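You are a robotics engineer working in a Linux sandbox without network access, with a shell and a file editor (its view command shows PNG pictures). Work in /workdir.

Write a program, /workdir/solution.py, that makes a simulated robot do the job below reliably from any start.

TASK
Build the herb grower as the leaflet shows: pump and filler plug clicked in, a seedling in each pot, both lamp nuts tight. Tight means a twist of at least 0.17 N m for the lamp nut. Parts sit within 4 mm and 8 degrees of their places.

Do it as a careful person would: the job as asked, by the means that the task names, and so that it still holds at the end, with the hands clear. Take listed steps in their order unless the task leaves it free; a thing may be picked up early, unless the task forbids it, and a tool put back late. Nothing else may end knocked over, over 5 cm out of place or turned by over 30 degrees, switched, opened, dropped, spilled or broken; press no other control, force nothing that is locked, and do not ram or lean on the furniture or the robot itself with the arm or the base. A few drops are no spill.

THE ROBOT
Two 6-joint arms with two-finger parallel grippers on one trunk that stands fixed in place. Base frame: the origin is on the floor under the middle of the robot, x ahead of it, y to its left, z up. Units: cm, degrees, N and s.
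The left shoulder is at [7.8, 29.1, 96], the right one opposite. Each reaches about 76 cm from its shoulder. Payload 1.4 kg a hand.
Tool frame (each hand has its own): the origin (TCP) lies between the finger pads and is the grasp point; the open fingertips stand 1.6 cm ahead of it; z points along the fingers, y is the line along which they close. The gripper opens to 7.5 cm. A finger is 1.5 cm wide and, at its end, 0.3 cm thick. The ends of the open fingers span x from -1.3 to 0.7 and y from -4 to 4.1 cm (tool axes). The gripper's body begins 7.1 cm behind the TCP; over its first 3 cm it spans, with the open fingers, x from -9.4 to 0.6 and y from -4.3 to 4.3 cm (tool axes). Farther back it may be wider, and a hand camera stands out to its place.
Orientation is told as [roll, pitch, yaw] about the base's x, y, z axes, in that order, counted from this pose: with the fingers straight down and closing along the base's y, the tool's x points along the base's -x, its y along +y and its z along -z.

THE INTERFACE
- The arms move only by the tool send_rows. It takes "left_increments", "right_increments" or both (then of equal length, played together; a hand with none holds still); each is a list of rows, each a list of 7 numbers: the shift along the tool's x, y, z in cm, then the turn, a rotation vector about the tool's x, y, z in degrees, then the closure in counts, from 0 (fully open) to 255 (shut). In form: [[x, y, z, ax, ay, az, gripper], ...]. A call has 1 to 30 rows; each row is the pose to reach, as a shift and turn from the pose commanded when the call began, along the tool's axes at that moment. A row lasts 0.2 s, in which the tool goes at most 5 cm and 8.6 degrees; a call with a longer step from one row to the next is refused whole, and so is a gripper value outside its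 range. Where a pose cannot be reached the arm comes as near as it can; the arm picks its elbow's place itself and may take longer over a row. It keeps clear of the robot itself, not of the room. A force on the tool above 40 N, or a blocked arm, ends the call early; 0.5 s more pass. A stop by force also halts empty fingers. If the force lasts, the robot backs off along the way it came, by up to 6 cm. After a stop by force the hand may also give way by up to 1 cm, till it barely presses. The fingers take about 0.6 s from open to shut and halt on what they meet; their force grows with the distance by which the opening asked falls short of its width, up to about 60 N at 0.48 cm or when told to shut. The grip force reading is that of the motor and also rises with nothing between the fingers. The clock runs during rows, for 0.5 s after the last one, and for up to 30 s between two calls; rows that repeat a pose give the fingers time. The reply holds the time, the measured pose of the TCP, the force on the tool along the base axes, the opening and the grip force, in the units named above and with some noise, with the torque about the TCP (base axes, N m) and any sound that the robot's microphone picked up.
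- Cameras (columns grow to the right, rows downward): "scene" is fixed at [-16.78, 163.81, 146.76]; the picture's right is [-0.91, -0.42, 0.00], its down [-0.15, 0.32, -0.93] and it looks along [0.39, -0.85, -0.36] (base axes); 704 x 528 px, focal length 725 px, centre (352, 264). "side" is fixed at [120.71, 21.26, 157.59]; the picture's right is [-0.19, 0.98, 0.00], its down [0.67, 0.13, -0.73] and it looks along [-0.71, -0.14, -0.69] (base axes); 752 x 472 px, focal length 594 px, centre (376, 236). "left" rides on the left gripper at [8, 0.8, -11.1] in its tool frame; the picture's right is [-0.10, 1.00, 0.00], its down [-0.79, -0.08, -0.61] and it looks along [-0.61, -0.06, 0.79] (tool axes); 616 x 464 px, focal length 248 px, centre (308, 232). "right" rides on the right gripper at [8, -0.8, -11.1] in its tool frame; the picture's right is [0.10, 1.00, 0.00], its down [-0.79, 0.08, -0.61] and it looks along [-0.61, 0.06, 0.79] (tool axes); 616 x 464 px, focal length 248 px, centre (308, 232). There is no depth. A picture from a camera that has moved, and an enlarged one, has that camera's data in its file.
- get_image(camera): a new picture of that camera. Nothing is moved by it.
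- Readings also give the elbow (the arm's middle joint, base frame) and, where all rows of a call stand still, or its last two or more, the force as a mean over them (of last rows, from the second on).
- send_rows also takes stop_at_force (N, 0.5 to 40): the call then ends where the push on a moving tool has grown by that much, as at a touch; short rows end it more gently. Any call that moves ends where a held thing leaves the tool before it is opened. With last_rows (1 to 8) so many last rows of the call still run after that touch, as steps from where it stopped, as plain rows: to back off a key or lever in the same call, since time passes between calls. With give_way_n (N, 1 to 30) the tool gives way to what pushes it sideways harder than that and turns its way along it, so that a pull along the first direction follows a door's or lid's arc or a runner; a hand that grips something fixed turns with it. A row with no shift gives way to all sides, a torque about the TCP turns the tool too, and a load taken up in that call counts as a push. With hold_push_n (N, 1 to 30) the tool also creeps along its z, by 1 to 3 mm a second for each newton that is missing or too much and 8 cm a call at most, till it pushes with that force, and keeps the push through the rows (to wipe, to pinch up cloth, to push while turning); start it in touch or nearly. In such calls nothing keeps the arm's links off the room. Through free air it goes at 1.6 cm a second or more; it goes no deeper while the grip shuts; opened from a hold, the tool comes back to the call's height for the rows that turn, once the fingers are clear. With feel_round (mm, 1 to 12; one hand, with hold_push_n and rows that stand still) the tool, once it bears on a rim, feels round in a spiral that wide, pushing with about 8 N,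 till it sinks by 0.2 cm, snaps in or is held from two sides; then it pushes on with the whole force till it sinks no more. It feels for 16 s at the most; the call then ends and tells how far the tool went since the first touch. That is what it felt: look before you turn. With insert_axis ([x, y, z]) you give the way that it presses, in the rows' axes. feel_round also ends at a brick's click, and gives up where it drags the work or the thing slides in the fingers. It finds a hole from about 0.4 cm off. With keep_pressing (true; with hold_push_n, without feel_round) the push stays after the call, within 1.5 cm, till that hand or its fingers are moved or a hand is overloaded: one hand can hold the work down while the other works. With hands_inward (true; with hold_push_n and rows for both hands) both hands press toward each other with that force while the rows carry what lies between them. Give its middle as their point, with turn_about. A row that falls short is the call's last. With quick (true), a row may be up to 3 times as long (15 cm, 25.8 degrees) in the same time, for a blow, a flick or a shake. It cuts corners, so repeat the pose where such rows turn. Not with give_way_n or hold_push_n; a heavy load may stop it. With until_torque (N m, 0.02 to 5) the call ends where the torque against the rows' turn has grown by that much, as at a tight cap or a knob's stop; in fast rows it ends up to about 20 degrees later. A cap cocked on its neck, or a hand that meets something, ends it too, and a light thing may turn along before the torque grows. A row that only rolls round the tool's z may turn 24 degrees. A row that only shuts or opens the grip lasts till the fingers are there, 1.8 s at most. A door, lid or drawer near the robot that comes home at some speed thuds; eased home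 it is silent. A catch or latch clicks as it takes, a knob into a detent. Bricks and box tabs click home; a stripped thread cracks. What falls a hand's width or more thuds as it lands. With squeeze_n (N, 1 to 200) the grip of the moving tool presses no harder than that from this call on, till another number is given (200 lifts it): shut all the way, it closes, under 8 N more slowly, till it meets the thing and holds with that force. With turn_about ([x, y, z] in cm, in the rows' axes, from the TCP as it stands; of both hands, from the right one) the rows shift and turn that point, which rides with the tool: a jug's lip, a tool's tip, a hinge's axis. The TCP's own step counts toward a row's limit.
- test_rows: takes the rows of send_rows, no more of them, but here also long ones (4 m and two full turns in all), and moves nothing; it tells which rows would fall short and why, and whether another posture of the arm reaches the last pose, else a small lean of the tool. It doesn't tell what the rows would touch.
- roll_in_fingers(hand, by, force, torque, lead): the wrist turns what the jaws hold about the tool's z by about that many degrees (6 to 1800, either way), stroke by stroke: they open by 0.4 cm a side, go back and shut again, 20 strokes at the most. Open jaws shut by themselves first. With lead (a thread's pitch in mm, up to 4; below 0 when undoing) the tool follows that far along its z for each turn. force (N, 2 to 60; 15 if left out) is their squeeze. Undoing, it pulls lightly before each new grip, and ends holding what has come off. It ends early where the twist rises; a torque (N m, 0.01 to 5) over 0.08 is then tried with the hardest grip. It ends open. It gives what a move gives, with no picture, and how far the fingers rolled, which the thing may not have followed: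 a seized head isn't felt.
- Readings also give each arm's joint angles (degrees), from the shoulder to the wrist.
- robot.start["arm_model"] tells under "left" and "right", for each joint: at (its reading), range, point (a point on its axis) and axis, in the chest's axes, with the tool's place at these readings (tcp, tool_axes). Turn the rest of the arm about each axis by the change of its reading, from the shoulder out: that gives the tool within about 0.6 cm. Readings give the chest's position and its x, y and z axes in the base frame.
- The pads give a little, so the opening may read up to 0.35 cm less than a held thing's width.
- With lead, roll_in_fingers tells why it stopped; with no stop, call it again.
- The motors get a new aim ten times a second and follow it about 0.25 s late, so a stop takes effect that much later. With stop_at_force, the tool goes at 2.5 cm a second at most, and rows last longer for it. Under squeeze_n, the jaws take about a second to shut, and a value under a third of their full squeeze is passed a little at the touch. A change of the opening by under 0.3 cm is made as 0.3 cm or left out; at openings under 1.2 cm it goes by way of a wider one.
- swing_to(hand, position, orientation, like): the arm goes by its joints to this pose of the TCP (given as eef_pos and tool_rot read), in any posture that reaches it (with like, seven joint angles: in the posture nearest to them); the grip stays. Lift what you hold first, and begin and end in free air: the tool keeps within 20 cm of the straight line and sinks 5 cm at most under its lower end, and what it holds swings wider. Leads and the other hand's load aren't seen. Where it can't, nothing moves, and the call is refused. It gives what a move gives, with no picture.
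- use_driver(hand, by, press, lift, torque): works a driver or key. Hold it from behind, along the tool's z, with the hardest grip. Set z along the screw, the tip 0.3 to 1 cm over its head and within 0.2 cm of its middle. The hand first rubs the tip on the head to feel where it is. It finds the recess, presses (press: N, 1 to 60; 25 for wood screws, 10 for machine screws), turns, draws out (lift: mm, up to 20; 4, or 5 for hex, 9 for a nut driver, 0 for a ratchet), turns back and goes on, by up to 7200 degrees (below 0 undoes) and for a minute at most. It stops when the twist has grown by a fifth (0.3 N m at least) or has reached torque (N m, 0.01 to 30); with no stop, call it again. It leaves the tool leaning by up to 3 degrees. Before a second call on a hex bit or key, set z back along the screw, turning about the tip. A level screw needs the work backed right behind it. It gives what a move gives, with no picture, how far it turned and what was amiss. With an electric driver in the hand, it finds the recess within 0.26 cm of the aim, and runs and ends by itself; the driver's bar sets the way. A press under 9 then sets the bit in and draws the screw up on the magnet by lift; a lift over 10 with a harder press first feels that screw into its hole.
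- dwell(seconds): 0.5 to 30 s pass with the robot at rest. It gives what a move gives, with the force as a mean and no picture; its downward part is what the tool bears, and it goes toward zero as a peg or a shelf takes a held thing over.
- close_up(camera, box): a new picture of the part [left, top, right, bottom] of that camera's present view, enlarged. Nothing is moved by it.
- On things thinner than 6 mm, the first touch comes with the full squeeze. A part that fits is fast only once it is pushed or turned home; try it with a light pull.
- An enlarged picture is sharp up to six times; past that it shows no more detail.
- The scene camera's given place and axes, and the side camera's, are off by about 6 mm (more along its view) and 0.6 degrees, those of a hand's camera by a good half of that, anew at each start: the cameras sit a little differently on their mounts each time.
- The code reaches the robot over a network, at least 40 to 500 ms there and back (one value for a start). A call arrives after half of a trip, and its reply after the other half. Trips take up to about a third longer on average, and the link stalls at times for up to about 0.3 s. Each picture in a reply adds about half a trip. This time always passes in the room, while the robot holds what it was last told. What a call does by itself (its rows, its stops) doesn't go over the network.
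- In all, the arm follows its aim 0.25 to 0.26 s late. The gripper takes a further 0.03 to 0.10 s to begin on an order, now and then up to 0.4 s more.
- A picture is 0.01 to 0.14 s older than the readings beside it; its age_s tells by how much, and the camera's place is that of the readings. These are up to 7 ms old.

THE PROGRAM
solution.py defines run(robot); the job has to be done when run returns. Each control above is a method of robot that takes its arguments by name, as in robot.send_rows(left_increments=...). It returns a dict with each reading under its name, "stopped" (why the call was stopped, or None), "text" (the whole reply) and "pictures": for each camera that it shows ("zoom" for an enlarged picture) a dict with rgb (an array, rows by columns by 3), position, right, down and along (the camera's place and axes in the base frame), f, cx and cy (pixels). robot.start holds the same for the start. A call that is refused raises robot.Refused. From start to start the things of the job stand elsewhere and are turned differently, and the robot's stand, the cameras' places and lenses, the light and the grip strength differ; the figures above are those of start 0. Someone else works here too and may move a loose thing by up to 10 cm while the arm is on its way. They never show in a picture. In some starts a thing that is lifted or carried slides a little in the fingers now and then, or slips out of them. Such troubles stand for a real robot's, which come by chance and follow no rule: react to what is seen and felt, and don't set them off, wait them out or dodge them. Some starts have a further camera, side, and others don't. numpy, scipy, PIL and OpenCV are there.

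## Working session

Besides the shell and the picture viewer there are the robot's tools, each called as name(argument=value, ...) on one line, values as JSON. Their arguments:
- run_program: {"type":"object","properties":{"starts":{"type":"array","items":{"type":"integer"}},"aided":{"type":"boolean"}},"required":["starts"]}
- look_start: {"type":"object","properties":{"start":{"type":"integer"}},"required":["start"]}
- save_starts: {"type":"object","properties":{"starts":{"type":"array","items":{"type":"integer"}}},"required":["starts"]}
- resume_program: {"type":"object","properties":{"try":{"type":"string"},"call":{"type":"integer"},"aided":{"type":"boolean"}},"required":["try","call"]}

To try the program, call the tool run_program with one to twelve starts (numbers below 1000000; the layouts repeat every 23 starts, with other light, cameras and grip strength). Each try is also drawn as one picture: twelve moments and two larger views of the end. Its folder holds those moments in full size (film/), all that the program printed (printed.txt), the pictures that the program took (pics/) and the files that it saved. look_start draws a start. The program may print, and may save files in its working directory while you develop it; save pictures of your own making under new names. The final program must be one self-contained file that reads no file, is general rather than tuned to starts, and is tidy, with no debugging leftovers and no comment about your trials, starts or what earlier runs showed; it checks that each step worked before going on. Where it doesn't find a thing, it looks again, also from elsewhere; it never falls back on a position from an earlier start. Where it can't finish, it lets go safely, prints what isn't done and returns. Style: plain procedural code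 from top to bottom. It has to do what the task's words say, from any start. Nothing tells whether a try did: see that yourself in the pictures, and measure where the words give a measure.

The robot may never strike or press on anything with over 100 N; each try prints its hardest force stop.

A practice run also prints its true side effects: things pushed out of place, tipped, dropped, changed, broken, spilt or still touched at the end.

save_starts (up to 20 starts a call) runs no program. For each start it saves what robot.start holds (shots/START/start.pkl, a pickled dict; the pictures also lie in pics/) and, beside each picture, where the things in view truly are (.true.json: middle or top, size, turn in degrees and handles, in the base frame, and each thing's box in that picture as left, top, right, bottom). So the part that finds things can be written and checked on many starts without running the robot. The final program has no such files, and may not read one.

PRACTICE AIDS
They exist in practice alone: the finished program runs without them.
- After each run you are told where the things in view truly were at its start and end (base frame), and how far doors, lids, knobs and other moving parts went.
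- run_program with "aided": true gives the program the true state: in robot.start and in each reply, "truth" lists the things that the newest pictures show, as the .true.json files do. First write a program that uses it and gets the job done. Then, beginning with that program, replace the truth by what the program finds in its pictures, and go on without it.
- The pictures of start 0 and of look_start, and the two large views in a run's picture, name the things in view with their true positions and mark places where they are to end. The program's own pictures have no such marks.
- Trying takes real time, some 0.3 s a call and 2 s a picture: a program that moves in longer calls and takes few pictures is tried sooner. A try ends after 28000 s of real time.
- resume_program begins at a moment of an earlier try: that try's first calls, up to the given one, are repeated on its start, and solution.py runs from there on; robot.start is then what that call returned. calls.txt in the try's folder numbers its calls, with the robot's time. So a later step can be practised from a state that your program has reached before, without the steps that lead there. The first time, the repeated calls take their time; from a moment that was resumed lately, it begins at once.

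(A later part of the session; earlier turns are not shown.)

```bash
cd /workdir && awk '/^\[48[0-9] /{p=1} /^\[60[0-9] /{p=0} p' runs/053_start100/log.txt | grep -v -E "home|fingers|WATCH|kept" | cut -c1-220 | head -60; echo ======; awk '/^\[6[0-9][0-9] /{p=1} /^\[86[0-9] /{p=0} p' runs/053_start104/log.txt | grep -E "TROUBLE|take|looked|refit post|seat " | cut -c1-200 | head -70
```

```text
[481 920s]   refit post n143 m0.83 w0.43 err [0.03 0.07 0.07] tilt 88.8/85 |
[481 920s]   slip? held 0.83
[487 928s]   refit post n255 m0.47 w0.28 err [-0.24 -0.65 -0.14] tilt 90.2/90 |
[487 928s] TROUBLE the post isn't where it was
Trouble: the post isn't where it was
[490 930s]   refit tank n278 m0.50 w0.38 err [-0.11 -0.29 -0.07] tilt 0.1/0 |
      [42.82 18.17 75.76] 4 post 89 g16.4 s0.78 m0.73| post 90 g15.4 s0.75 m0.61| post 90 g15.3 s0.75 m0.60|
[499 950s] looked 4 missing [] post err [ 0.25  2.06 -0.13] tilt 90.0/90
[499 950s] site [ 51.49 -22.6   75.38] 19.63 19.63
[499 950s] site [ 39.95 -12.48  75.38] 19.31 19.31
   plan post 53.1 170 
      l 0 [41.67  9.66 75.47] tilt 90 th 110 c4.5 [-22.  41.  98.  46.  19. 105.] 
      l 21 [41.67 21.78 75.46] tilt 90 th 110 c3.3 [ -4.  35. 110.  36.  20.  93.] 
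      l 21 [41.67 21.78 75.46] tilt 90 th 55 c2.7 [ 27.  55.  88.  55. -30.  57.] 
      l 1 [51.92 32.41 77.21] tilt 0 th 55 c18.6 [  4.  10. 127. -11.  -4.  -2.]
   plan post 53.1 174 
      l 0 [41.67  9.66 75.47] tilt 90 th 110 c4.5 [-22.  41.  98.  46.  19. 105.] 
      l 45 [51.22 36.6  75.46] tilt 90 th 110 c3.3 [ 16.  51.  80.  52.  20. 100.] 
      l 45 [51.22 36.6  75.46] tilt 90 th 55 c2.7 [ 42.  64.  70.  58. -33.  69.] 
      l 1 [51.92 32.41 77.21] tilt 0 th 55 c18.6 [  4.  10. 127. -11.  -4.  -2.]
[499 950s] take post left 53.12 [42.85 18.16 75.47] tilt 90 tool [ 0.05  0.34 -0.94] rest [51.22 36.6  75.46]
[502 984s]   refit post n243 m0.09 w0.00 err [ 0.96 -0.8  -0.13] tilt 90.0/90 |
[502 984s] TROUBLE the post isn't where it was
Trouble: the post isn't where it was
[505 986s]   refit tank n583 m0.60 w0.49 err [-0.12 -0.12 -0.1 ] tilt 0.1/0 |
      [41.62 19.02 76.25] 4 post 93 g18.3 s0.76 m0.66| post 88 g18.0 s0.76 m0.59| post 89 g16.1 s0.62 m0.52|
      [30.45  1.25 75.89] 2 post 88 g3.5 s0.22 m0.29| post 92 g2.7 s0.18 m0.28| post 90 g1.9 s0.13 m0.42|
      [41.62 19.03 76.25] 4 post 93 g18.2 s0.76 m0.66| post 88 g18.0 s0.76 m0.60| post 89 g16.1 s0.63 m0.51|
[513 998s] looked 4 missing [] post err [-0.08  0.01  0.66] tilt 90.0/90
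[513 998s] site [ 51.49 -22.6   75.38] 19.63 19.63
[513 998s] site [ 39.95 -12.48  75.38] 19.31 19.31
   plan post 32.4 61 
      l 0 [42.64 27.52 76.26] tilt 90 th 59 c1.6 [-40.  58.  77.  62.  25. -53.] 
      l 1 [51.86 32.58 77.18] tilt 0 th 59 c18.8 [  5.   9. 132. -21.  -4.  -2.]
[513 998s] take post left 32.45 [41.62 19.01 76.26] tilt 90 tool [ 0.06  0.5  -0.87] rest False
[516 1031s]   refit post n200 m0.83 w0.21 err [-0.18 -0.37  0.65] tilt 89.8/90 |
[516 1031s] TROUBLE the post isn't where it was
Trouble: the post isn't where it was
[518 1031s]   refit tank n461 m0.63 w0.68 err [-0.13 -0.14 -0.1 ] tilt 0.1/0 |
      [41.55 19.02 75.77] 4 post 89 g19.2 s0.75 m0.68| post 90 g18.9 s0.76 m0.57| post 90 g16.4 s0.64 m0.48|
      [41.55 19.02 75.77] 4 post 89 g19.2 s0.75 m0.67| post 90 g18.9 s0.76 m0.58| post 90 g16.4 s0.65 m0.48|
[526 1044s] looked 4 missing [] post err [-0.17  0.03 -0.13] tilt 90.0/90
[526 1044s] site [ 51.49 -22.6   75.38] 19.63 19.63
[526 1044s] site [ 39.95 -12.48  75.38] 19.31 19.31
   plan post 33.4 60 
      l 0 [42.56 27.54 75.47] tilt 89 th 59 c2.5 [-40.  59.  77.  61.  25. -53.] 
      l 1 [51.85 32.56 77.18] tilt 0 th 59 c18.8 [  5.   9. 132. -21.  -4.  -2.]
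[526 1044s] take post left 33.39 [41.53 19.03 75.47] tilt 89 tool [ 0.06  0.5  -0.87] rest False
[529 1070s]   refit post n198 m0.91 w0.75 err [-0.16  0.05 -0.13] tilt 90.1/90 |
[538 1084s]   refit post n296 m0.88 w0.75 err [ 0.07 -0.04 -0.11] tilt 1.4/1 | tank n75 m0.97 w0.81 err [-0.05 -0.23 -0.04] tilt 0.1/0 |
[538 1084s]   slip? held 0.88
[542 1089s]   refit post n302 m0.87 w0.60 err [ 0.06 -0.17 -0.04] tilt 1.0/1 | tank n108 m0.97 w0.88 err [-0.07 -0.29  0.  ] tilt 0.1/0 |
[542 1089s]   slip? held 0.87
[544 1095s]  peck [-0.  0.] touch [ 0.03  0.03 -0.09] landed [ 0.05  0.07 -1.03] [ 1.9  0.5 -0.2]
[546 1099s]  pressed 7 [ 0.01 -0.08  0.11 -0.13 -0.2  -0.22] [-2.5  0.1  0.8] True
[550 1102s]   refit post n298 m0.95 w0.94 err [-0.09 -0.07 -0.07] tilt 0.2/0 | tank n126 m0.86 w0.84 err [-0.15 -0.23 -0.01] tilt 0.1/0 |
[550 1102s] seat post [ 0.05  0.05 -0.01] [-0.    0.13  0.57]
[552 1102s]   refit tank n348 m0.71 w0.57 err [-0.15 -0.25 -0.02] tilt 0.1/0 |
[552 1102s] site [ 51.49 -22.6   75.38] 19.63 19.63
[552 1102s] site [ 39.95 -12.48  75.38] 19.31 19.31
======
[605 1059s] looked 14 missing ['post'] seedling err [ 0.03 -0.02 -0.1 ] tilt 0.1/0
[605 1059s] take post right 52.49 [ 60.46 -22.55  76.32] tilt 90 tool [ 0.42 -0.   -0.91] rest [41.7   2.85 75.51]
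[608 1092s]   refit post n193 m0.98 w0.76 err [-0.25 -0.02 -0.08] tilt 89.6/90 |
[616 1105s]   refit post n141 m0.86 w0.83 err [-0.02 -0.24  0.05] tilt 87.9/87 |
[621 1111s]   refit post n197 m0.76 w0.75 err [ 0.01 -0.14 -0.09] tilt 89.7/90 |
[621 1111s] take post left 33.91 [41.71 11.36 75.51] tilt 89 tool [-0.01 -0.25 -0.97] rest False
[625 1128s]   refit post n198 m0.96 w0.57 err [ 0.07 -0.1  -0.09] tilt 89.6/90 |
[635 1142s]   refit post n328 m0.90 w0.72 err [ 0.03 -0.01 -0.05] tilt 1.4/1 | tank n61 m0.77 w0.40 err [-0.1  -0.23 -0.04] tilt 0.1/0 |
[639 1146s]   refit post n336 m0.87 w0.75 err [ 0.11  0.12 -0.06] tilt 1.8/2 | tank n74 m0.73 w0.40 err [-0.1  -0.21 -0.05] tilt 0.1/0 |
[651 1172s]   refit post n391 m0.91 w0.80 err [-0.02 -0.12 -0.05] tilt 0.5/1 | tank n46 m0.11 w0.05 err [-0.12 -0.2  -0.05] tilt 0.1/0 |
[662 1192s]   refit post n387 m0.88 w0.65 err [-0.02  0.02 -0.11] tilt 0.2/0 | tank n46 m0.09 w0.04 err [-0.13 -0.21 -0.05] tilt 0.1/0 |
[673 1211s]   refit post n390 m0.90 w0.65 err [-0.07 -0.05 -0.08] tilt 0.1/0 | tank n46 m0.09 w0.05 err [-0.14 -0.2  -0.05] tilt 0.1/0 |
[684 1231s]   refit post n393 m0.89 w0.74 err [-0.07 -0.12 -0.07] tilt 0.1/0 | tank n46 m0.02 w0.02 err [-0.13 -0.2  -0.05] tilt 0.1/0 |
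[692 1248s] TROUBLE the post doesn't go into its seat
[698 1262s]   refit post n152 m0.98 w0.61 err [-0.01 -0.13 -0.22] tilt 87.3/89 |
[703 1268s]   refit post n200 m0.99 w0.58 err [ 0.04 -0.13 -0.09] tilt 89.7/90 |
[713 1292s] looked 4 missing [] post err [-0.31 -0.12  0.28] tilt 55.8/53
[713 1292s] take post left 43.52 [49.39 22.58 80.78] tilt 55 tool [ 0.33 -0.   -0.94] rest [44.6  22.4  75.51]
[716 1320s]   refit post n179 m0.86 w0.72 err [-0.38  0.    0.29] tilt 49.4/53 |
[724 1333s]   refit post n152 m0.92 w0.61 err [-0.08  0.19  0.46] tilt 91.2/93 |
[730 1340s]   refit post n202 m0.97 w0.57 err [-0.11  0.01 -0.09] tilt 89.8/90 |
[730 1340s] take post right 25.56 [43.29 13.51 75.51] tilt 89 tool [ 0.06  0.42 -0.91] rest False
[734 1356s]   refit post n273 m0.83 w0.73 err [ 0.14  0.01 -0.09] tilt 90.0/90 |
[744 1372s]   refit post n256 m0.93 w0.87 err [ 0.01 -0.03 -0.05] tilt 0.8/1 | tank n90 m0.87 w0.87 err [-0.02 -0.02 -0.09] tilt 0.1/0 |
[747 1377s]   refit post n152 m0.88 w0.60 err [-0.11  0.18 -0.15] tilt 0.4/0 | tank n41 m0.67 w0.39 err [-0.13  0.05 -0.09] tilt 0.1/0 |
[755 1389s]   refit post n402 m0.93 w0.90 err [-0.05  0.09 -0.  ] tilt 0.1/0 | tank n89 m0.61 w0.58 err [-0.11 -0.04  0.01] tilt 0.1/0 |
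[755 1389s] seat post [0.03 0.   0.02] [-0.02 -0.04  0.39]
[757 1389s] take post left 23.26 [47.24 36.67 75.51] tilt 89 tool [ 0.14 -0.62 -0.77] rest False
[761 1417s]   refit post n211 m0.94 w0.76 err [-0.   -0.19 -0.09] tilt 89.9/90 |
[768 1425s] TROUBLE stopped in row 6 (left hand): the held thing left the tool; the commanded pose is now the measured one
[781 1440s] looked 4 missing [] post err [ 0.06 -0.09  0.71] tilt 90.0/90
[781 1440s] take post left 22.33 [47.16 36.91 76.31] tilt 90 tool [ 0.14 -0.63 -0.77] rest False
[784 1459s]   refit post n211 m0.86 w0.19 err [-0.14 -0.09  0.71] tilt 90.0/90 |
[784 1459s] TROUBLE the post isn't where it was
[794 1471s] looked 4 missing [] post err [-0.07 -0.13  0.71] tilt 90.0/90
[794 1471s] take post left 22.33 [47.03 36.87 76.31] tilt 90 tool [ 0.15 -0.63 -0.77] rest False
[797 1488s]   refit post n212 m0.85 w0.19 err [-0.13 -0.06  0.71] tilt 90.0/90 |
[797 1488s] TROUBLE the post isn't where it was
[807 1502s] looked 4 missing [] post err [-0.05 -0.11  0.7 ] tilt 90.0/90
[807 1502s] take post left 22.33 [47.05 36.89 76.3 ] tilt 90 tool [ 0.14 -0.63 -0.77] rest False
[810 1519s]   refit post n211 m0.85 w0.20 err [-0.12 -0.06  0.7 ] tilt 90.0/90 |
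[810 1519s] TROUBLE the post isn't where it was
[820 1531s] looked 4 missing [] post err [-0.01 -0.09 -0.09] tilt 90.0/90
[820 1531s] take post left 23.28 [47.09 36.91 75.51] tilt 90 tool [ 0.14 -0.63 -0.77] rest False
[823 1546s]   refit post n211 m0.93 w0.75 err [-0.11 -0.07 -0.09] tilt 90.0/90 |
[831 1559s]   refit post n304 m0.67 w0.69 err [-0.12 -0.08  0.13] tilt 0.2/1 | tank n40 m0.93 w0.85 err [-0.05 -0.13  0.05] tilt 0.1/0 |
[835 1564s]   refit post n333 m0.76 w0.77 err [ 0.05 -0.11 -0.  ] tilt 3.1/2 | tank n126 m0.91 w0.85 err [-0.12 -0.12  0.04] tilt 0.1/0 |
[843 1578s]   refit post n347 m0.81 w0.82 err [-0.09 -0.    0.06] tilt 0.2/0 | tank n118 m0.74 w0.60 err [-0.14 -0.08  0.  ] tilt 0.1/0 |
[843 1578s] seat post [0.12 0.08 0.08] [-0.03  0.14  0.49]
[856 1610s] take bar right 41.62 [64.13  0.01 75.61] tilt 0 tool [ 0.13  0.76 -0.64] rest False
```

```bash
cd /workdir && cat src/arms.py src/plan.py; for d in 053_start104 053_start107 051_start34; do echo == $d; grep -B7 -A1 "TROUBLE a pose is out" runs/$d/log.txt | cut -c1-190; done
```

```text
# ---------------------------------------------------------------- where an arm truly is

JOB = {}
ARMS = {}

# An arm's faults: joint zeros, sag per N m, backlash, the slack of joint 5, the trim and the camera's seat.
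# The trim is a shift and turn of the whole arm, made by the joints, that takes out most of what the zeros do to the tool.
ZEROS, SAG, LASH, SLACK, TRIM, SEAT = (slice(a, b) for a, b in ((0, 6), (6, 12), (12, 18), (18, 19), (19, 25), (25, 31)))
USUAL_FAULTS = np.r_[[0] * 6, 0, 0.044, 0.04, 0.34, 0.33, 0.3, -0.1, [-0.045] * 5, 0.15, 0.08, 0, -0.18, 0, -0.72, [0] * 7]
FAULT_DOUBT = np.r_[1, 0.7, 0.7, [3.5] * 3, [0.008] * 3, [0.08] * 3, [0.03] * 6, 0.05, [0.12] * 3, [0.15] * 3, [0.3] * 6]
TRIM_PER_ZERO = np.array([[0, 0, 0.46, 0.41, 0, 0], [0, 0, 0, 0, -0.142, 0.079], [0, 0, 0.18, -0.081, 0, 0],
                          [0, 0, 0, 0, 0, 0], [0, -0.88, -0.33, 0, 0, 0], [-1, 0, 0, 0, -0.246, 0]])
MOST_TRIM = 8.6


class Trouble(Exception):
    """A step that didn't go as it should."""


def begin(robot):
    JOB.clear()
    JOB.update(robot=robot, scene=[dict(kind="trunk", shape=TRUNK, T=pose())], lenses={}, lost={}, clicked=False)
    for camera, picture in robot.start["pictures"].items():
        JOB["lenses"][camera] = dict(lens_of(picture), T=camera_read(picture), gain=np.ones(3, np.float32))
    for hand in HANDS:
        read = pose_read(hand, robot.start)
        ARMS[hand] = dict(command=read, aim=read, lead=np.zeros(6), way=np.zeros(6), counts=0, load=None, faults=USUAL_FAULTS.copy(),
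                          mount=inv(read) @ camera_read(robot.start["pictures"][hand]))
    note(robot.start)
    begin_step()


def begin_step():
    """Start the count of failed attempts and of each hand's tries anew, and ask the usual room for the fingers."""
    JOB.update(attempt=0, tries=dict.fromkeys(HANDS, 0), grace=0.4)


def lens_of(picture):
    return dict(f=picture["f"], centre=np.array([picture["cx"], picture["cy"]]) - 0.5, size=np.array(picture["rgb"].shape[1::-1]))


def camera_read(picture):
    axes = np.array([picture["right"], picture["down"], picture["along"]]).T
    return pose(picture["position"], Rotation.from_matrix(axes).as_matrix())


def joint_errors(hand, q, way):
    """How far the joints are from their readings, and how that changes with each of the arm's faults."""
    T, places, axes = chain(hand, q)
    centres = np.array([places[1], (places[1] + places[2]) / 2, (places[2] + places[3]) / 2,
                        places[4] + 5 * axes[4], places[4], apply(T, [-4.2, 0, -9])])
    borne = np.triu(np.tile([0, 1.5, 1.0, 0.45, 0.4, 0.7], (6, 1))) * 0.0981
    levers = borne @ centres - borne.sum(1)[:, None] * places
    torques = axes[:, 1] * levers[:, 0] - axes[:, 0] * levers[:, 1]
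    trimming = np.linalg.inv(np.c_[np.radians(np.cross(axes, ARM_BASE[hand] - places)), axes].T)
    trim = trimming @ ARMS[hand]["faults"][TRIM]
    worst = np.abs(trim).argmax()
    effects = np.c_[np.eye(6), np.diag(torques), np.diag(way), np.eye(6)[4] * np.tanh(torques / 0.1),
                    trimming * MOST_TRIM / max(MOST_TRIM, abs(trim[worst])), np.zeros((6, 6))]
    errors = effects @ ARMS[hand]["faults"]
    if abs(trim[worst]) > MOST_TRIM:
        effects[:, TRIM] -= np.outer(trim / trim[worst], effects[worst, TRIM])
    return errors, effects


def readings_for(hand, true, way=np.zeros(6)):
    q = true
    for _ in range(4):
        q = np.maximum(true - joint_errors(hand, q, way)[0], JOINT_LOW - 1)
    return q


def seat_of(hand):
    seat = ARMS[hand]["faults"][SEAT]
    return pose(seat[:3], turn(seat[3:]))


def note(reply):
    """Take a reply's readings, and work out where the arms and their loads truly are."""
    JOB["reply"] = reply
    JOB["clicked"] |= any(line.startswith("heard") and ("snap" in line or "click" in line) for line in reply["text"].split("\n"))
    for hand, arm in ARMS.items():
        q = joints_read(hand, reply)
        true = q + joint_errors(hand, q, arm["way"])[0]
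        arm.update(q=q, true=true, read=pose_read(hand, reply), width=reply[hand + "_grip_width"],
                   force=np.array(reply.get(hand + "_mean force", reply[hand + "_ft_force"])),
                   moment=np.array(reply[hand + "_moment"]))
        arm["mend"] = chain(hand, true)[0] @ inv(chain(hand, q)[0])
        arm["T"] = arm["mend"] @ arm["read"]
        if arm["load"]:
            arm["load"]["T"] = arm["T"] @ arm["grasp"]


def ask(control, **arguments):
    reply = getattr(JOB["robot"], control)(**arguments)
    note(reply)
    return reply


def reach(hand, T, margin=3.0):
    """True joint angles for a true tool pose, or None where they or their readings would be out of range."""
    q = joints_for(hand, T)
    least = leeway(q).min()
    if margin < least < margin + MOST_TRIM:
        least = leeway(q - joint_errors(hand, q, np.zeros(6))[0]).min()
    return q if least > margin else None


def robot_bodies(hand):
    return arm_bodies(hand, ARMS[hand]["true"], ARMS[hand]["width"])


# ---------------------------------------------------------------- moving an arm

def counts_for(width):
    return int(np.clip(round((7.5 - width) * 34.3), 0, 255))


def commands_for(hand, path):
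    """The poses to command for a path of true joint angles."""
    arm = ARMS[hand]
    commands = []
    for before, q in zip([arm["true"]] + path, path):
        arm["way"] = np.clip(arm["way"] + (q - before) / 0.4, -1, 1)
        commands.append(chain(hand, readings_for(hand, q, arm["way"]))[0])
    arm["aim"] = chain(hand, path[-1])[0]
    return commands


def in_steps(start, poses, length=4.8, degrees=8.4):
    """The poses, with more between them wherever a step would be longer than allowed."""
    steps = []
    for A, B in zip([start] + poses, poses):
        count = max(1, math.ceil(max(np.divide(gap(A, B), (length, degrees)))))
        steps += [between(A, B, (i + 1) / count) for i in range(count)]
    return steps


def send(commands, **options):
    """Play commanded poses for one hand or both."""
    most = 25 if options.get("quick") else 8.4
    commands = {hand: in_steps(ARMS[hand]["command"], poses, 4.8, most) for hand, poses in commands.items()}
    count = max(map(len, commands.values()))
    for first in range(0, count, 30):
        rows = {}
        for hand, poses in commands.items():
            arm = ARMS[hand]
            batch = [poses[min(i, len(poses) - 1)] for i in range(first, min(first + 30, count))]
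            steps = [inv(arm["command"]) @ T for T in batch]
            rows[hand + "_increments"] = [[*D[:3, 3].tolist(), *turn_of(D).tolist(), arm["counts"]] for D in steps]
            arm["command"] = batch[-1]
        reply = ask("send_rows", **rows, **options)
        if reply["stopped"] or "out of reach" in reply["text"]:
            for hand in commands:
                anchor(hand)
            raise Trouble(reply["stopped"] or "an arm fell short of its aim")


def anchor(hand):
    """Command an arm to stand where it is, so that its commanded pose is known again."""
    arm, reply = ARMS[hand], JOB["reply"]
    arm.update(command=arm["read"], aim=arm["T"], lead=np.zeros(6))
    with contextlib.suppress(JOB["robot"].Refused):
        ask("swing_to", hand=hand, position=reply[hand + "_eef_pos"], orientation=reply[hand + "_tool_rot"],
            like=reply[hand + "_joint angles"])


def follow(hand, path, **options):
    send({hand: commands_for(hand, path)}, **options)


def by_joints(hand, a, b, length=3.5, degrees=7.0):
    """A path that turns all joints evenly from one set of angles to another."""
    poses = [chain(hand, a + (b - a) * s)[0] for s in np.linspace(0, 1, 5)]
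    count = max(1, math.ceil(4 * np.max([np.divide(gap(A, B), (length, degrees)) for A, B in zip(poses, poses[1:])])))
    return [a + (b - a) * (i + 1) / count for i in range(count)]


# ---------------------------------------------------------------- keeping clear of things

CHANCE = np.random.default_rng(0)


def world_of(bodies, other_arm):
    return dict(bodies=bodies, skin=np.vstack([apply(body["T"], body["shape"]["skin"]) for body in bodies]), other=other_arm)


def world_for(hand, *but):
    """What an arm has to keep clear of: the scene and the other arm, less its own load and some bodies."""
    bodies = [body for body in JOB["scene"] if all(body is not other for other in (ARMS[hand]["load"], *but))]
    return world_of(bodies, robot_bodies(other_of(hand)))


def other_of(hand):
    return HANDS[hand == "left"]


def carried_by(hand):
    return ARMS[hand]["load"] and (ARMS[hand]["load"], ARMS[hand]["grasp"])


def room_of(movers, world, most=2.5):
    """The least distance from some bodies to a world, told up to `most`."""
    points = np.vstack([apply(body["T"], body["shape"]["skin"]) for body in movers])
    near = world["skin"][np.all((world["skin"] > points.min(0) - most) & (world["skin"] < points.max(0) + most), axis=1)]
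    least = clearances(points, world["bodies"], most).min()
    return min(least, clearances(near, movers, most).min()) if len(near) and least > 0 else least


def room_at(hand, q, width, world, carried=None, most=2.5):
    """How clear of a world an arm is, with a body and its place in the tool's frame if it carries one.

    The fingers, whose shape and place are known best, may come nearer than the rest."""
    arm = arm_bodies(hand, q, width)
    load = [dict(carried[0], T=arm[0]["T"] @ carried[1])] if carried else []
    least = most
    for movers, grace in ((arm[:1] + load, 0), (arm[1:3], JOB["grace"]), (arm[5:], -0.5), (arm[4:5], -0.5)):
        least = min(least, room_of(movers, world, least - grace) + grace)
        if least < 0.4:
            return least
    points = np.vstack([apply(body["T"], body["shape"]["skin"][::3]) for body in arm + load])
    return clearances(points, world["other"], least + 5).min() - 5


def raised(q, by):
    return np.clip(q + [0, -by, 0, 0.7 * by, 0, 0], np.minimum(q, JOINT_LOW + 8), np.maximum(q, JOINT_HIGH - 8))


def route(hand, goal, width):
    """A clear path of joint angles from where an arm is to a goal, where its fingers are to have a width, or None.

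    Branches are grown from both ends till they meet."""
    arm, world = ARMS[hand], world_for(hand)
    ends, widths = [arm["true"], goal], [arm["width"], width]
    places = np.array([chain(hand, q)[0][:3, 3] for q in ends])
    rooms = np.array([room_at(hand, *end, world, carried_by(hand)) for end in zip(ends, widths)])
    nearest = min(9, *map(outreach, ends)) - 1

    def clear(q):
        distances = np.linalg.norm(places - chain(hand, q)[0][:3, 3], axis=1)
        needed = min(2.0, *(np.minimum(rooms, 0.7 * rooms) - 0.1 + 0.15 * distances))
        return outreach(q) > nearest and room_at(hand, q, widths[distances.argmin()], world, carried_by(hand)) > needed

    def free(a, b):
        return all(map(clear, CHANCE.permutation(by_joints(hand, a, b, 1.5, 5))))
    trees = [[[end]] for end in ends]
    for count in range(1, 700):
        tree, other = trees[count % 2], trees[1 - count % 2]
        if count < 8:
            branch = [tree[0][0], raised(tree[0][0], (0, 6, 14, 26)[count // 2])]
        else:
            stem, spread = tree[CHANCE.integers(len(tree), size=2).max()], CHANCE.uniform(2, 14)
            q = raised(stem[-1], spread) + CHANCE.normal(0, spread, 6) * [0.6, 0.6, 1, 1, 1.5, 2]
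            branch = stem + [np.clip(q, np.minimum(stem[-1], JOINT_LOW + 12), np.maximum(stem[-1], JOINT_HIGH - 12))]
        if free(*branch[-2:]):
            tree.append(branch)
            for rest in sorted(other, key=lambda rest: np.linalg.norm(rest[-1] - branch[-1]))[:4]:
                if free(branch[-1], rest[-1]):
                    return shortened(hand, (branch + rest[::-1])[::1 - 2 * (count % 2)], free)
    return None


def shortened(hand, stops, free):
    """The path through some joint angles, leaving out those that it can freely do without."""
    path = []
    while len(stops) > 1:
        skip = next(i for i in range(len(stops) - 1, 0, -1) if i == 1 or free(stops[0], stops[i]))
        path, stops = path + by_joints(hand, stops[0], stops[skip]) + [stops[skip]], stops[skip:]
    return path


def path_through(hand, poses):
    path = [reach(hand, T, 0.5) for T in poses]
    if any(q is None for q in path):
        raise Trouble("a pose is out of the %s arm's reach" % hand)
    return path


def strain(q):
    """A cost for joints that are near the ends of their ranges, endless beyond them."""
    spare = leeway(q)
    cost = 4 * (ramp(spare, np.array([10, 10, 30, 15, 15, 15]), 0) ** 2).sum(-1)
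    return np.where((spare.min(-1) > 3) & (outreach(q) > 7), cost, np.inf)


def viewpoints(hand, point, distance, toward):
    """Joint angles from which a hand's camera has a free view of a point, from as near a direction as may be."""
    arm, world = ARMS[hand], world_for(hand)
    turns = np.array([tool_turn(*angles) for angles in
                      itertools.product(range(-180, 180, 15), range(-40, 61, 10), (-30, -15, 0, 15, 30))])
    poses = np.tile(np.eye(4), (len(turns), 1, 1))
    sight = turns @ unit([-0.3, 0, 1])
    poses[:, :3, :3], poses[:, :3, 3] = turns, point - distance * sight - turns @ arm["mount"][:3, 3]
    q = joints_for(hand, poses)
    cost = strain(q) + 8 * sight @ unit(toward) + np.abs(np.nan_to_num(q) - arm["true"]).max(1) / 150
    for i in np.argsort(cost)[:min(150, np.isfinite(cost).sum())]:
        free = cast(point - distance * sight[i], sight[i:i + 1], world["bodies"] + world["other"])[0][0] > distance - 3.5
        if free and reach(hand, poses[i]) is not None and room_at(hand, q[i], arm["width"], world, carried_by(hand)) > 2:
            yield q[i]


def go(hand, goal, width=None):
    """Take an arm to some joint angles by a clear way. The fingers are given any new width half way there, in free air."""
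    arm = ARMS[hand]
    path = route(hand, goal, width or arm["width"])
    if path is None:
        say('no route', hand)  # DEV
        raise Trouble("no clear way for the %s arm" % hand)
    if width:
        half = len(path) // 2
        follow(hand, path[:half])
        path, arm["counts"] = path[half:], counts_for(width)
    arm["lead"] = np.zeros(6)
    follow(hand, path)
    if max(np.divide(gap(arm["command"], arm["read"]), (0.7, 2))) > 1:
        say('resync', gap(arm["command"], arm["read"]))  # DEV
        anchor(hand)


def park(hand):
    """Take an arm up and to its own side."""
    if abs(ARMS[hand]["true"] - parked(hand)).max() > 5:
        go(hand, parked(hand))


def parked(hand):
    return ARMS[hand].get("post", np.array([35 * SIDE[hand], -15, 100, 60, 0, 0]))


def face_tank(hand):
    """Choose the wrist angles with which a parked arm watches the tank."""
    def cost(q):
        C = chain(hand, q)[0] @ ARMS[hand]["mount"]
        return angle(C[:3, :3] @ [0, -0.5, 1], middle_of(*of_kind("tank")) + 8 * UP - C[:3, 3]) + 0.3 * abs(q[4]) + 0.1 * abs(q[3] - 60)
    wrists = itertools.product(range(0, 81, 8), range(-64, 65, 8), range(-100, 101, 10))
    ARMS[hand]["post"] = min((np.r_[parked(hand)[:3], wrist] for wrist in wrists), key=cost)


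def nearer_hand(point):
    return HANDS[int(point[1] < 0)]


def aim(hand, point, distance, toward=UP):
    """Bring a hand's camera to where it sees a point. Tells whether that could be done."""
    for q in itertools.islice(viewpoints(hand, point, distance, toward), 3):
        with contextlib.suppress(Trouble):
            go(hand, q)
            return True
    return False


# ---------------------------------------------------------------- choosing grasps and the way to a seat

# For each part: its width where it is gripped, the squeeze, the turn about its axis that changes nothing, the depth to
# which it goes into its seat, and the grips: place along its length, height of the fingertips on it and a cost.
WIDTHS = dict(pump=2.78, deck=2.98, plug=2.9, pot=4.58, seedling=2.98, post=1.38, bar=3.8, nut=2.36)
SQUEEZES = dict(pump=200, deck=200, plug=200, pot=10, seedling=1, post=200, bar=200, nut=200)
SYMMETRY = dict(pump=15, deck=180, plug=15, pot=15, seedling=15, post=90, bar=180, nut=15)
DEPTHS = dict(pump=0.6, deck=0.7, plug=0.6, pot=3.2, seedling=4.0, post=3.15, bar=2.2, nut=0.9)
GRIPS = dict(pump=((0, 1.35, 0),), deck=((0, 1.3, 0),), plug=((0, 1.05, 0),), pot=((0, 3.1, 0),), seedling=((0, 3.7, 0),),
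             post=((0, 12.5, 0), (0, 10, 0), (0, 7, 1), (0, 3.5, 2)), nut=((0, 0.2, 0), (-0.45, 0.2, 5), (0.45, 0.2, 5)),
             bar=tuple((x, 0.2, x * x / 12) for x in (0, -3, 3, -6, 6, -9, 9, -13, 13)))
FALLS = dict(pot=0.5, seedling=1.25)
TOPS = dict(pump=3.95, plug=1.8)
PAD = 0.9
TIP = np.array([(-0.7, 0, 0.65), (0.4, 0, 0.65), (0.7, 0, -0.1), (-1.25, 0, -0.1)])


def grasps_of(kind):
    """Tool poses in a part's frame that hold it, and their costs."""
    headings = range(0, 180, 15) if kind == "deck" else (0,)
    tilts = range(-60, 61, 5) if kind in ("deck", "bar") else range(-135, 136, 5)
    grasps, costs = [], []
    for (x, tips, cost), heading, tilt in itertools.product(GRIPS[kind], headings, tilts):
        R = tool_turn(heading, tilt)
        if kind == "post":
            x = np.sign(tilt) * (0.42 - (np.sign(tilt) * TIP @ R[0]).max())
        grasps.append(pose([x, 0, tips - (TIP @ R[2]).min()], R) @ pose([0, 0, -PAD]))
        costs.append(cost)
    return np.array(grasps), np.array(costs)


def spins_of(kind):
    return np.array([pose(R=turn([0, 0, a])) for a in range(0, 360, SYMMETRY[kind])])


def awkwardness(hand, tools):
    """A cost for tool poses that are strained, tilted or far off; endless where out of reach or in the table."""
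    lowest = np.min([tools[..., 2, :] @ np.r_[corner, 1] for corner in PALM_CORNERS], axis=0)
    far = ramp(np.linalg.norm(tools[..., :2, 3] - ARM_BASE[hand][:2], axis=-1), 45, 80)
    return np.where(lowest > JOB["table"] + 0.5, strain(joints_for(hand, tools)) + 5 * far + 3 * (1 + tools[..., 2, 2]), np.inf)


def over(hand, T, rise):
    """The tool pose from which to come down on a pose: straight above it, or drawn in where that is out of reach."""
    inward = unit((ARM_BASE[hand] - T[:3, 3]) * [1, 1, 0])
    poses = (shifted(T, rise * (UP + slant * inward)) for slant in (0, 0.15, 0.3))
    return next((above for above in poses if reach(hand, above) is not None), None)


def hover(hand, T, rise, width=None):
    """Bring a hand over a pose, by a clear way."""
    above = over(hand, T, rise)
    if above is None:
        raise Trouble("a pose is out of the %s arm's reach" % hand)
    go(hand, joints_for(hand, above), width)


def crowding(hand, T, rise, width, world):
    """A cost for how near the hand comes to things on its way down to a pose; endless where it can't get there."""
    above = over(hand, T, rise)
    rooms = []
    for share in (0, 1, 0.15, 0.35, 0.55, 0.78):
        q = None if above is None else reach(hand, between(T, above, share), 2)
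        rooms.append(0 if q is None else room_at(hand, q, width, world, most=1.3 + (share == 1)))
        if rooms[-1] < 0.5 + 0.3 * (share == 1):
            return np.inf
    stretch = ramp(leeway(joints_for(hand, above))[2], 22, 6)
    return 6 * (1.3 - min(rooms[1:])) + 2 * (1.3 - rooms[0]) + 3 * (2.3 - rooms[1]) + 6 * stretch


def free_rests(body, count=200, tipped=0):
    """Poses in which a part could be put down for a while, on the mat or the table, well clear of edges and all else.

    They may be tipped by up to an angle, so that the part touches down with one edge."""
    kind, mat = body["kind"], of_kind("mat")[0]
    rests = []
    tilts = [tilt for tilt in RESTS[kind] if tilt not in (45, 180)]
    for _ in range(60 * count):
        place = apply(mat["T"], CHANCE.uniform(-1, 1, 3) * [58, 22, 0] + JOB["table"] * UP)
        floor = "mat" if clearances(place[None], [mat])[0] < 0 else "table"
        tilt = CHANCE.choice(tilts + tilts[-1:]) + CHANCE.uniform(-tipped, tipped)
        T = resting(kind, *place[:2], JOB[floor], tilt, CHANCE.uniform(0, 360))["T"]
        points = apply(T, body["shape"]["skin"])
        rim = cv2.convexHull(np.float32([apply(one["T"], one["shape"]["points"])[:, :2] for one in of_kind(floor)]))
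        if all(cv2.pointPolygonTest(rim, point[:2], True) > (1 if floor == "mat" else 4) for point in points[::3]) and \
                clearances(points, [one for one in JOB["scene"] if one is not body and one["kind"] not in ("table", floor)], 1.6).min() > 1.5:
            rests.append(T)
            if len(rests) == count:
                break
    return rests


def plan_moves(body, seat, rests, start=None):
    """The cheapest way to get a part to its seat, by way of any of the rests, as (hand, tool pose, next rest) for the
    first move, with the cost of them all. The next rest is None if it goes straight there. Gives None if there is no way."""
    kind = body["kind"]
    grasps, costs = grasps_of(kind)
    stations = np.array([body["T"] if start is None else start, shifted(seat, FALLS.get(kind, 0) * UP)] + rests)
    tools = stations[:, None, None] @ spins_of(kind) @ grasps[:, None]
    table = np.stack([awkwardness(hand, tools) for hand in HANDS], 1) + costs[:, None]
    for h, hand in enumerate(HANDS):
        table[1, h] += 10 * JOB["tries"][hand] + 30 * ramp(leeway(joints_for(hand, tools[1]))[..., 2], 24, 8)
    if kind == "nut" and seat[2, 3] > JOB["table"] + 10:
        table[1, :, grasps[:, 2, :3] @ tool_turn(0, 45)[2] < 0.99] = np.inf
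    tools = np.broadcast_to(tools[:, None], (*table.shape, 4, 4))
    checked, feared, worlds = np.zeros(table.shape, bool), 0, {}
    for count in range(3000):
        if count % 20 == 0:
            feared += 0.5
            table[~checked] += 0.5
            best = table.min(3).reshape(len(stations), -1)
        totals, trail = np.r_[0, np.full(len(stations) - 1, np.inf)], []
        for _ in range(4):
            holding = totals[:, None] + best
            arriving = holding.min(0) + best + 12
            totals = arriving.min(1)
            trail.append((totals[1], holding.argmin(0), arriving.argmin(1)))
        moves = int(np.argmin([total for total, _, _ in trail]))
        if np.isinf(trail[moves][0]):
            return None
        used, station = [], 1
        for _, sources, holds in trail[moves::-1]:
            used += [(station, holds[station]), (sources[holds[station]], holds[station])]
            station = used[-1][0]
        entries = [(n, *divmod(hold, len(grasps))) for n, hold in used]
        entries = [(*entry, table[entry].argmin()) for entry in entries]
        doubtful = sorted(entry for entry in entries if not checked[entry])
        if not doubtful:
            if start is None and rests: print('   plan',kind,round(trail[moves][0],1),checked.sum(),*['\n      %s %s %s tilt %d th %d c%.1f %s'%(HANDS[e[1]][0],e[0],stations[e[0]][:3,3],angle(stations[e[0]][:3,2],UP),np.degrees(np.arctan2(-grasps[e[2]][2,0],-grasps[e[2]][2,2])),table[e],joints_for(HANDS[e[1]],tools[e]).round()) for e in entries[::-1]])  # DEV
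            return HANDS[entries[-1][1]], tools[entries[-1]], stations[entries[-2][0]] if moves else None, trail[moves][0]
        n, h, k, _ = entry = doubtful[0]
        if (n, h) not in worlds:
            worlds[n, h] = world_with(HANDS[h], body, stations[n])
        table[entry] += crowding(HANDS[h], tools[entry], rise_of(kind, n == 1), opening_for(kind, n == 1), worlds[n, h]) - feared
        checked[entry], best[n, h * len(grasps) + k] = True, table[n, h, k].min()
    return None


def rise_of(kind, seated):
    return (6.5 if kind == "pump" else DEPTHS[kind] + 2) if seated else 5


def opening_for(kind, seated):
    return WIDTHS[kind] + (0.8 if seated else 1.5)


def world_with(hand, body, T):
    """The world as it would be with a part elsewhere and the other arm parked."""
    bodies = [dict(other, T=T) if other is body else other for other in JOB["scene"]]
    return world_of(bodies, arm_bodies(other_of(hand), parked(other_of(hand)), 7.5))
== 053_start104
[850 1603s]    home [-0.16 -0.11 -0.53 -0.15  0.27 -0.21] [-1.2 -0.1  1. ]
[851 1604s]    home [-0.13 -0.02 -0.07 -0.08 -0.28 -0.14] [-2.4 -0.3  0.2]
[853 1607s] pulled [-0.46  0.1  -0.98 -0.23  4.01 -0.33] [3.4 0.6 0.9]
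[856 1610s]   refit bar n273 m0.88 w0.81 err [-0.07  0.01 -0.09] tilt 0.0/0 |
[856 1610s] take bar right 41.62 [64.13  0.01 75.61] tilt 0 tool [ 0.13  0.76 -0.64] rest False
[858 1613s] resync (1.1744151431884895, 1.525415550525995)
[860 1614s]   refit bar n467 m1.00 w0.97 err [-0.07 -0.23 -0.12] tilt 0.4/0 |
[860 1614s] TROUBLE a pose is out of the right arm's reach
Trouble: a pose is out of the right arm's reach
[860 1614s] kept STEP
[862 1614s]   refit tank n472 m0.59 w0.49 err [-0.07 -0.11 -0.04] tilt 0.1/0 |
[862 1614s] WATCH tank 472 0.59 0.49 | deck 386 0.94 0.92 | plug 46 0.94 0.69 | pot 54 0.96 0.67 | pot 88 0.87 0.82 | pot 72 0.90 0.84 | pot 58 0.97 0.66 | pump 0 0.00 0.00 | seedling 34 0.7
[862 1614s] take bar right 42.6 [64.13 -0.23 75.58] tilt 0 tool [ 0.12  0.76 -0.64] rest False
[865 1619s]   refit bar n355 m0.99 w0.96 err [-0.04 -0.21 -0.13] tilt 0.6/0 |
[866 1621s]    home [ 0.11  0.01 -0.34 -0.04  0.36 -0.07] [-3.7 -0.4  0.9]
[867 1622s]    home [-0.17  0.01  0.03  0.   -0.   -0.05] [-2.5 -0.3  0.8]
[867 1622s] TROUBLE a pose is out of the right arm's reach
Trouble: a pose is out of the right arm's reach
== 053_start107
[508 908s]    home [-0.06 -0.09 -0.19 -0.05 -0.29  0.12] [-4.   0.5  0.2]
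[510 912s] pulled [-0.44  0.12 -1.23 -0.45  4.42  0.16] [2.7 0.1 0.8]
[513 915s]   refit bar n251 m0.98 w0.90 err [-0.04  0.06 -0.03] tilt 0.0/0 |
[513 915s] take bar right 56.39 [64.46  0.26 75.67] tilt 0 tool [ 0.11  0.76 -0.64] rest False
[516 918s]   refit bar n379 m0.99 w0.97 err [-0.02  0.16 -0.01] tilt 0.1/0 |
[517 920s]    home [ 0.06  0.01 -0.4  -0.06 -0.03  0.3 ] [-2.1 -1.1 -0.3]
[518 920s]    home [-0.01  0.03  0.02  0.06  0.11  0.11] [ 0.2 -0.2  0. ]
[518 920s] TROUBLE a pose is out of the right arm's reach
Trouble: a pose is out of the right arm's reach
== 051_start34
[540 974s]    home [ 0.09  0.11 -0.15  0.13 -0.27  0.31] [-3.8 -0.3  0.1]
[541 976s]    home [ 0.03  0.14 -0.13  0.19 -0.36  0.27] [-1.6  0.4 -0.3]
[543 979s] pulled [-0.55  0.07 -1.1  -0.27  4.57 -0.23] [ 2.7 -0.5  0.7]
[546 982s]   refit bar n389 m0.91 w0.87 err [-0.14  0.21 -0.14] tilt 0.0/0 |
[546 982s] take bar right 38.6 [63.86  0.31 75.56] tilt 0 tool [ 0.14  0.75 -0.64] rest False
[549 986s]   refit bar n442 m1.00 w0.97 err [-0.03  0.11 -0.14] tilt 0.5/0 |
[550 987s]    home [ 0.07 -0.07 -0.16 -0.01 -0.02 -0.34] [-3.2 -0.1  0.2]
[550 987s] TROUBLE a pose is out of the right arm's reach
Trouble: a pose is out of the right arm's reach
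```

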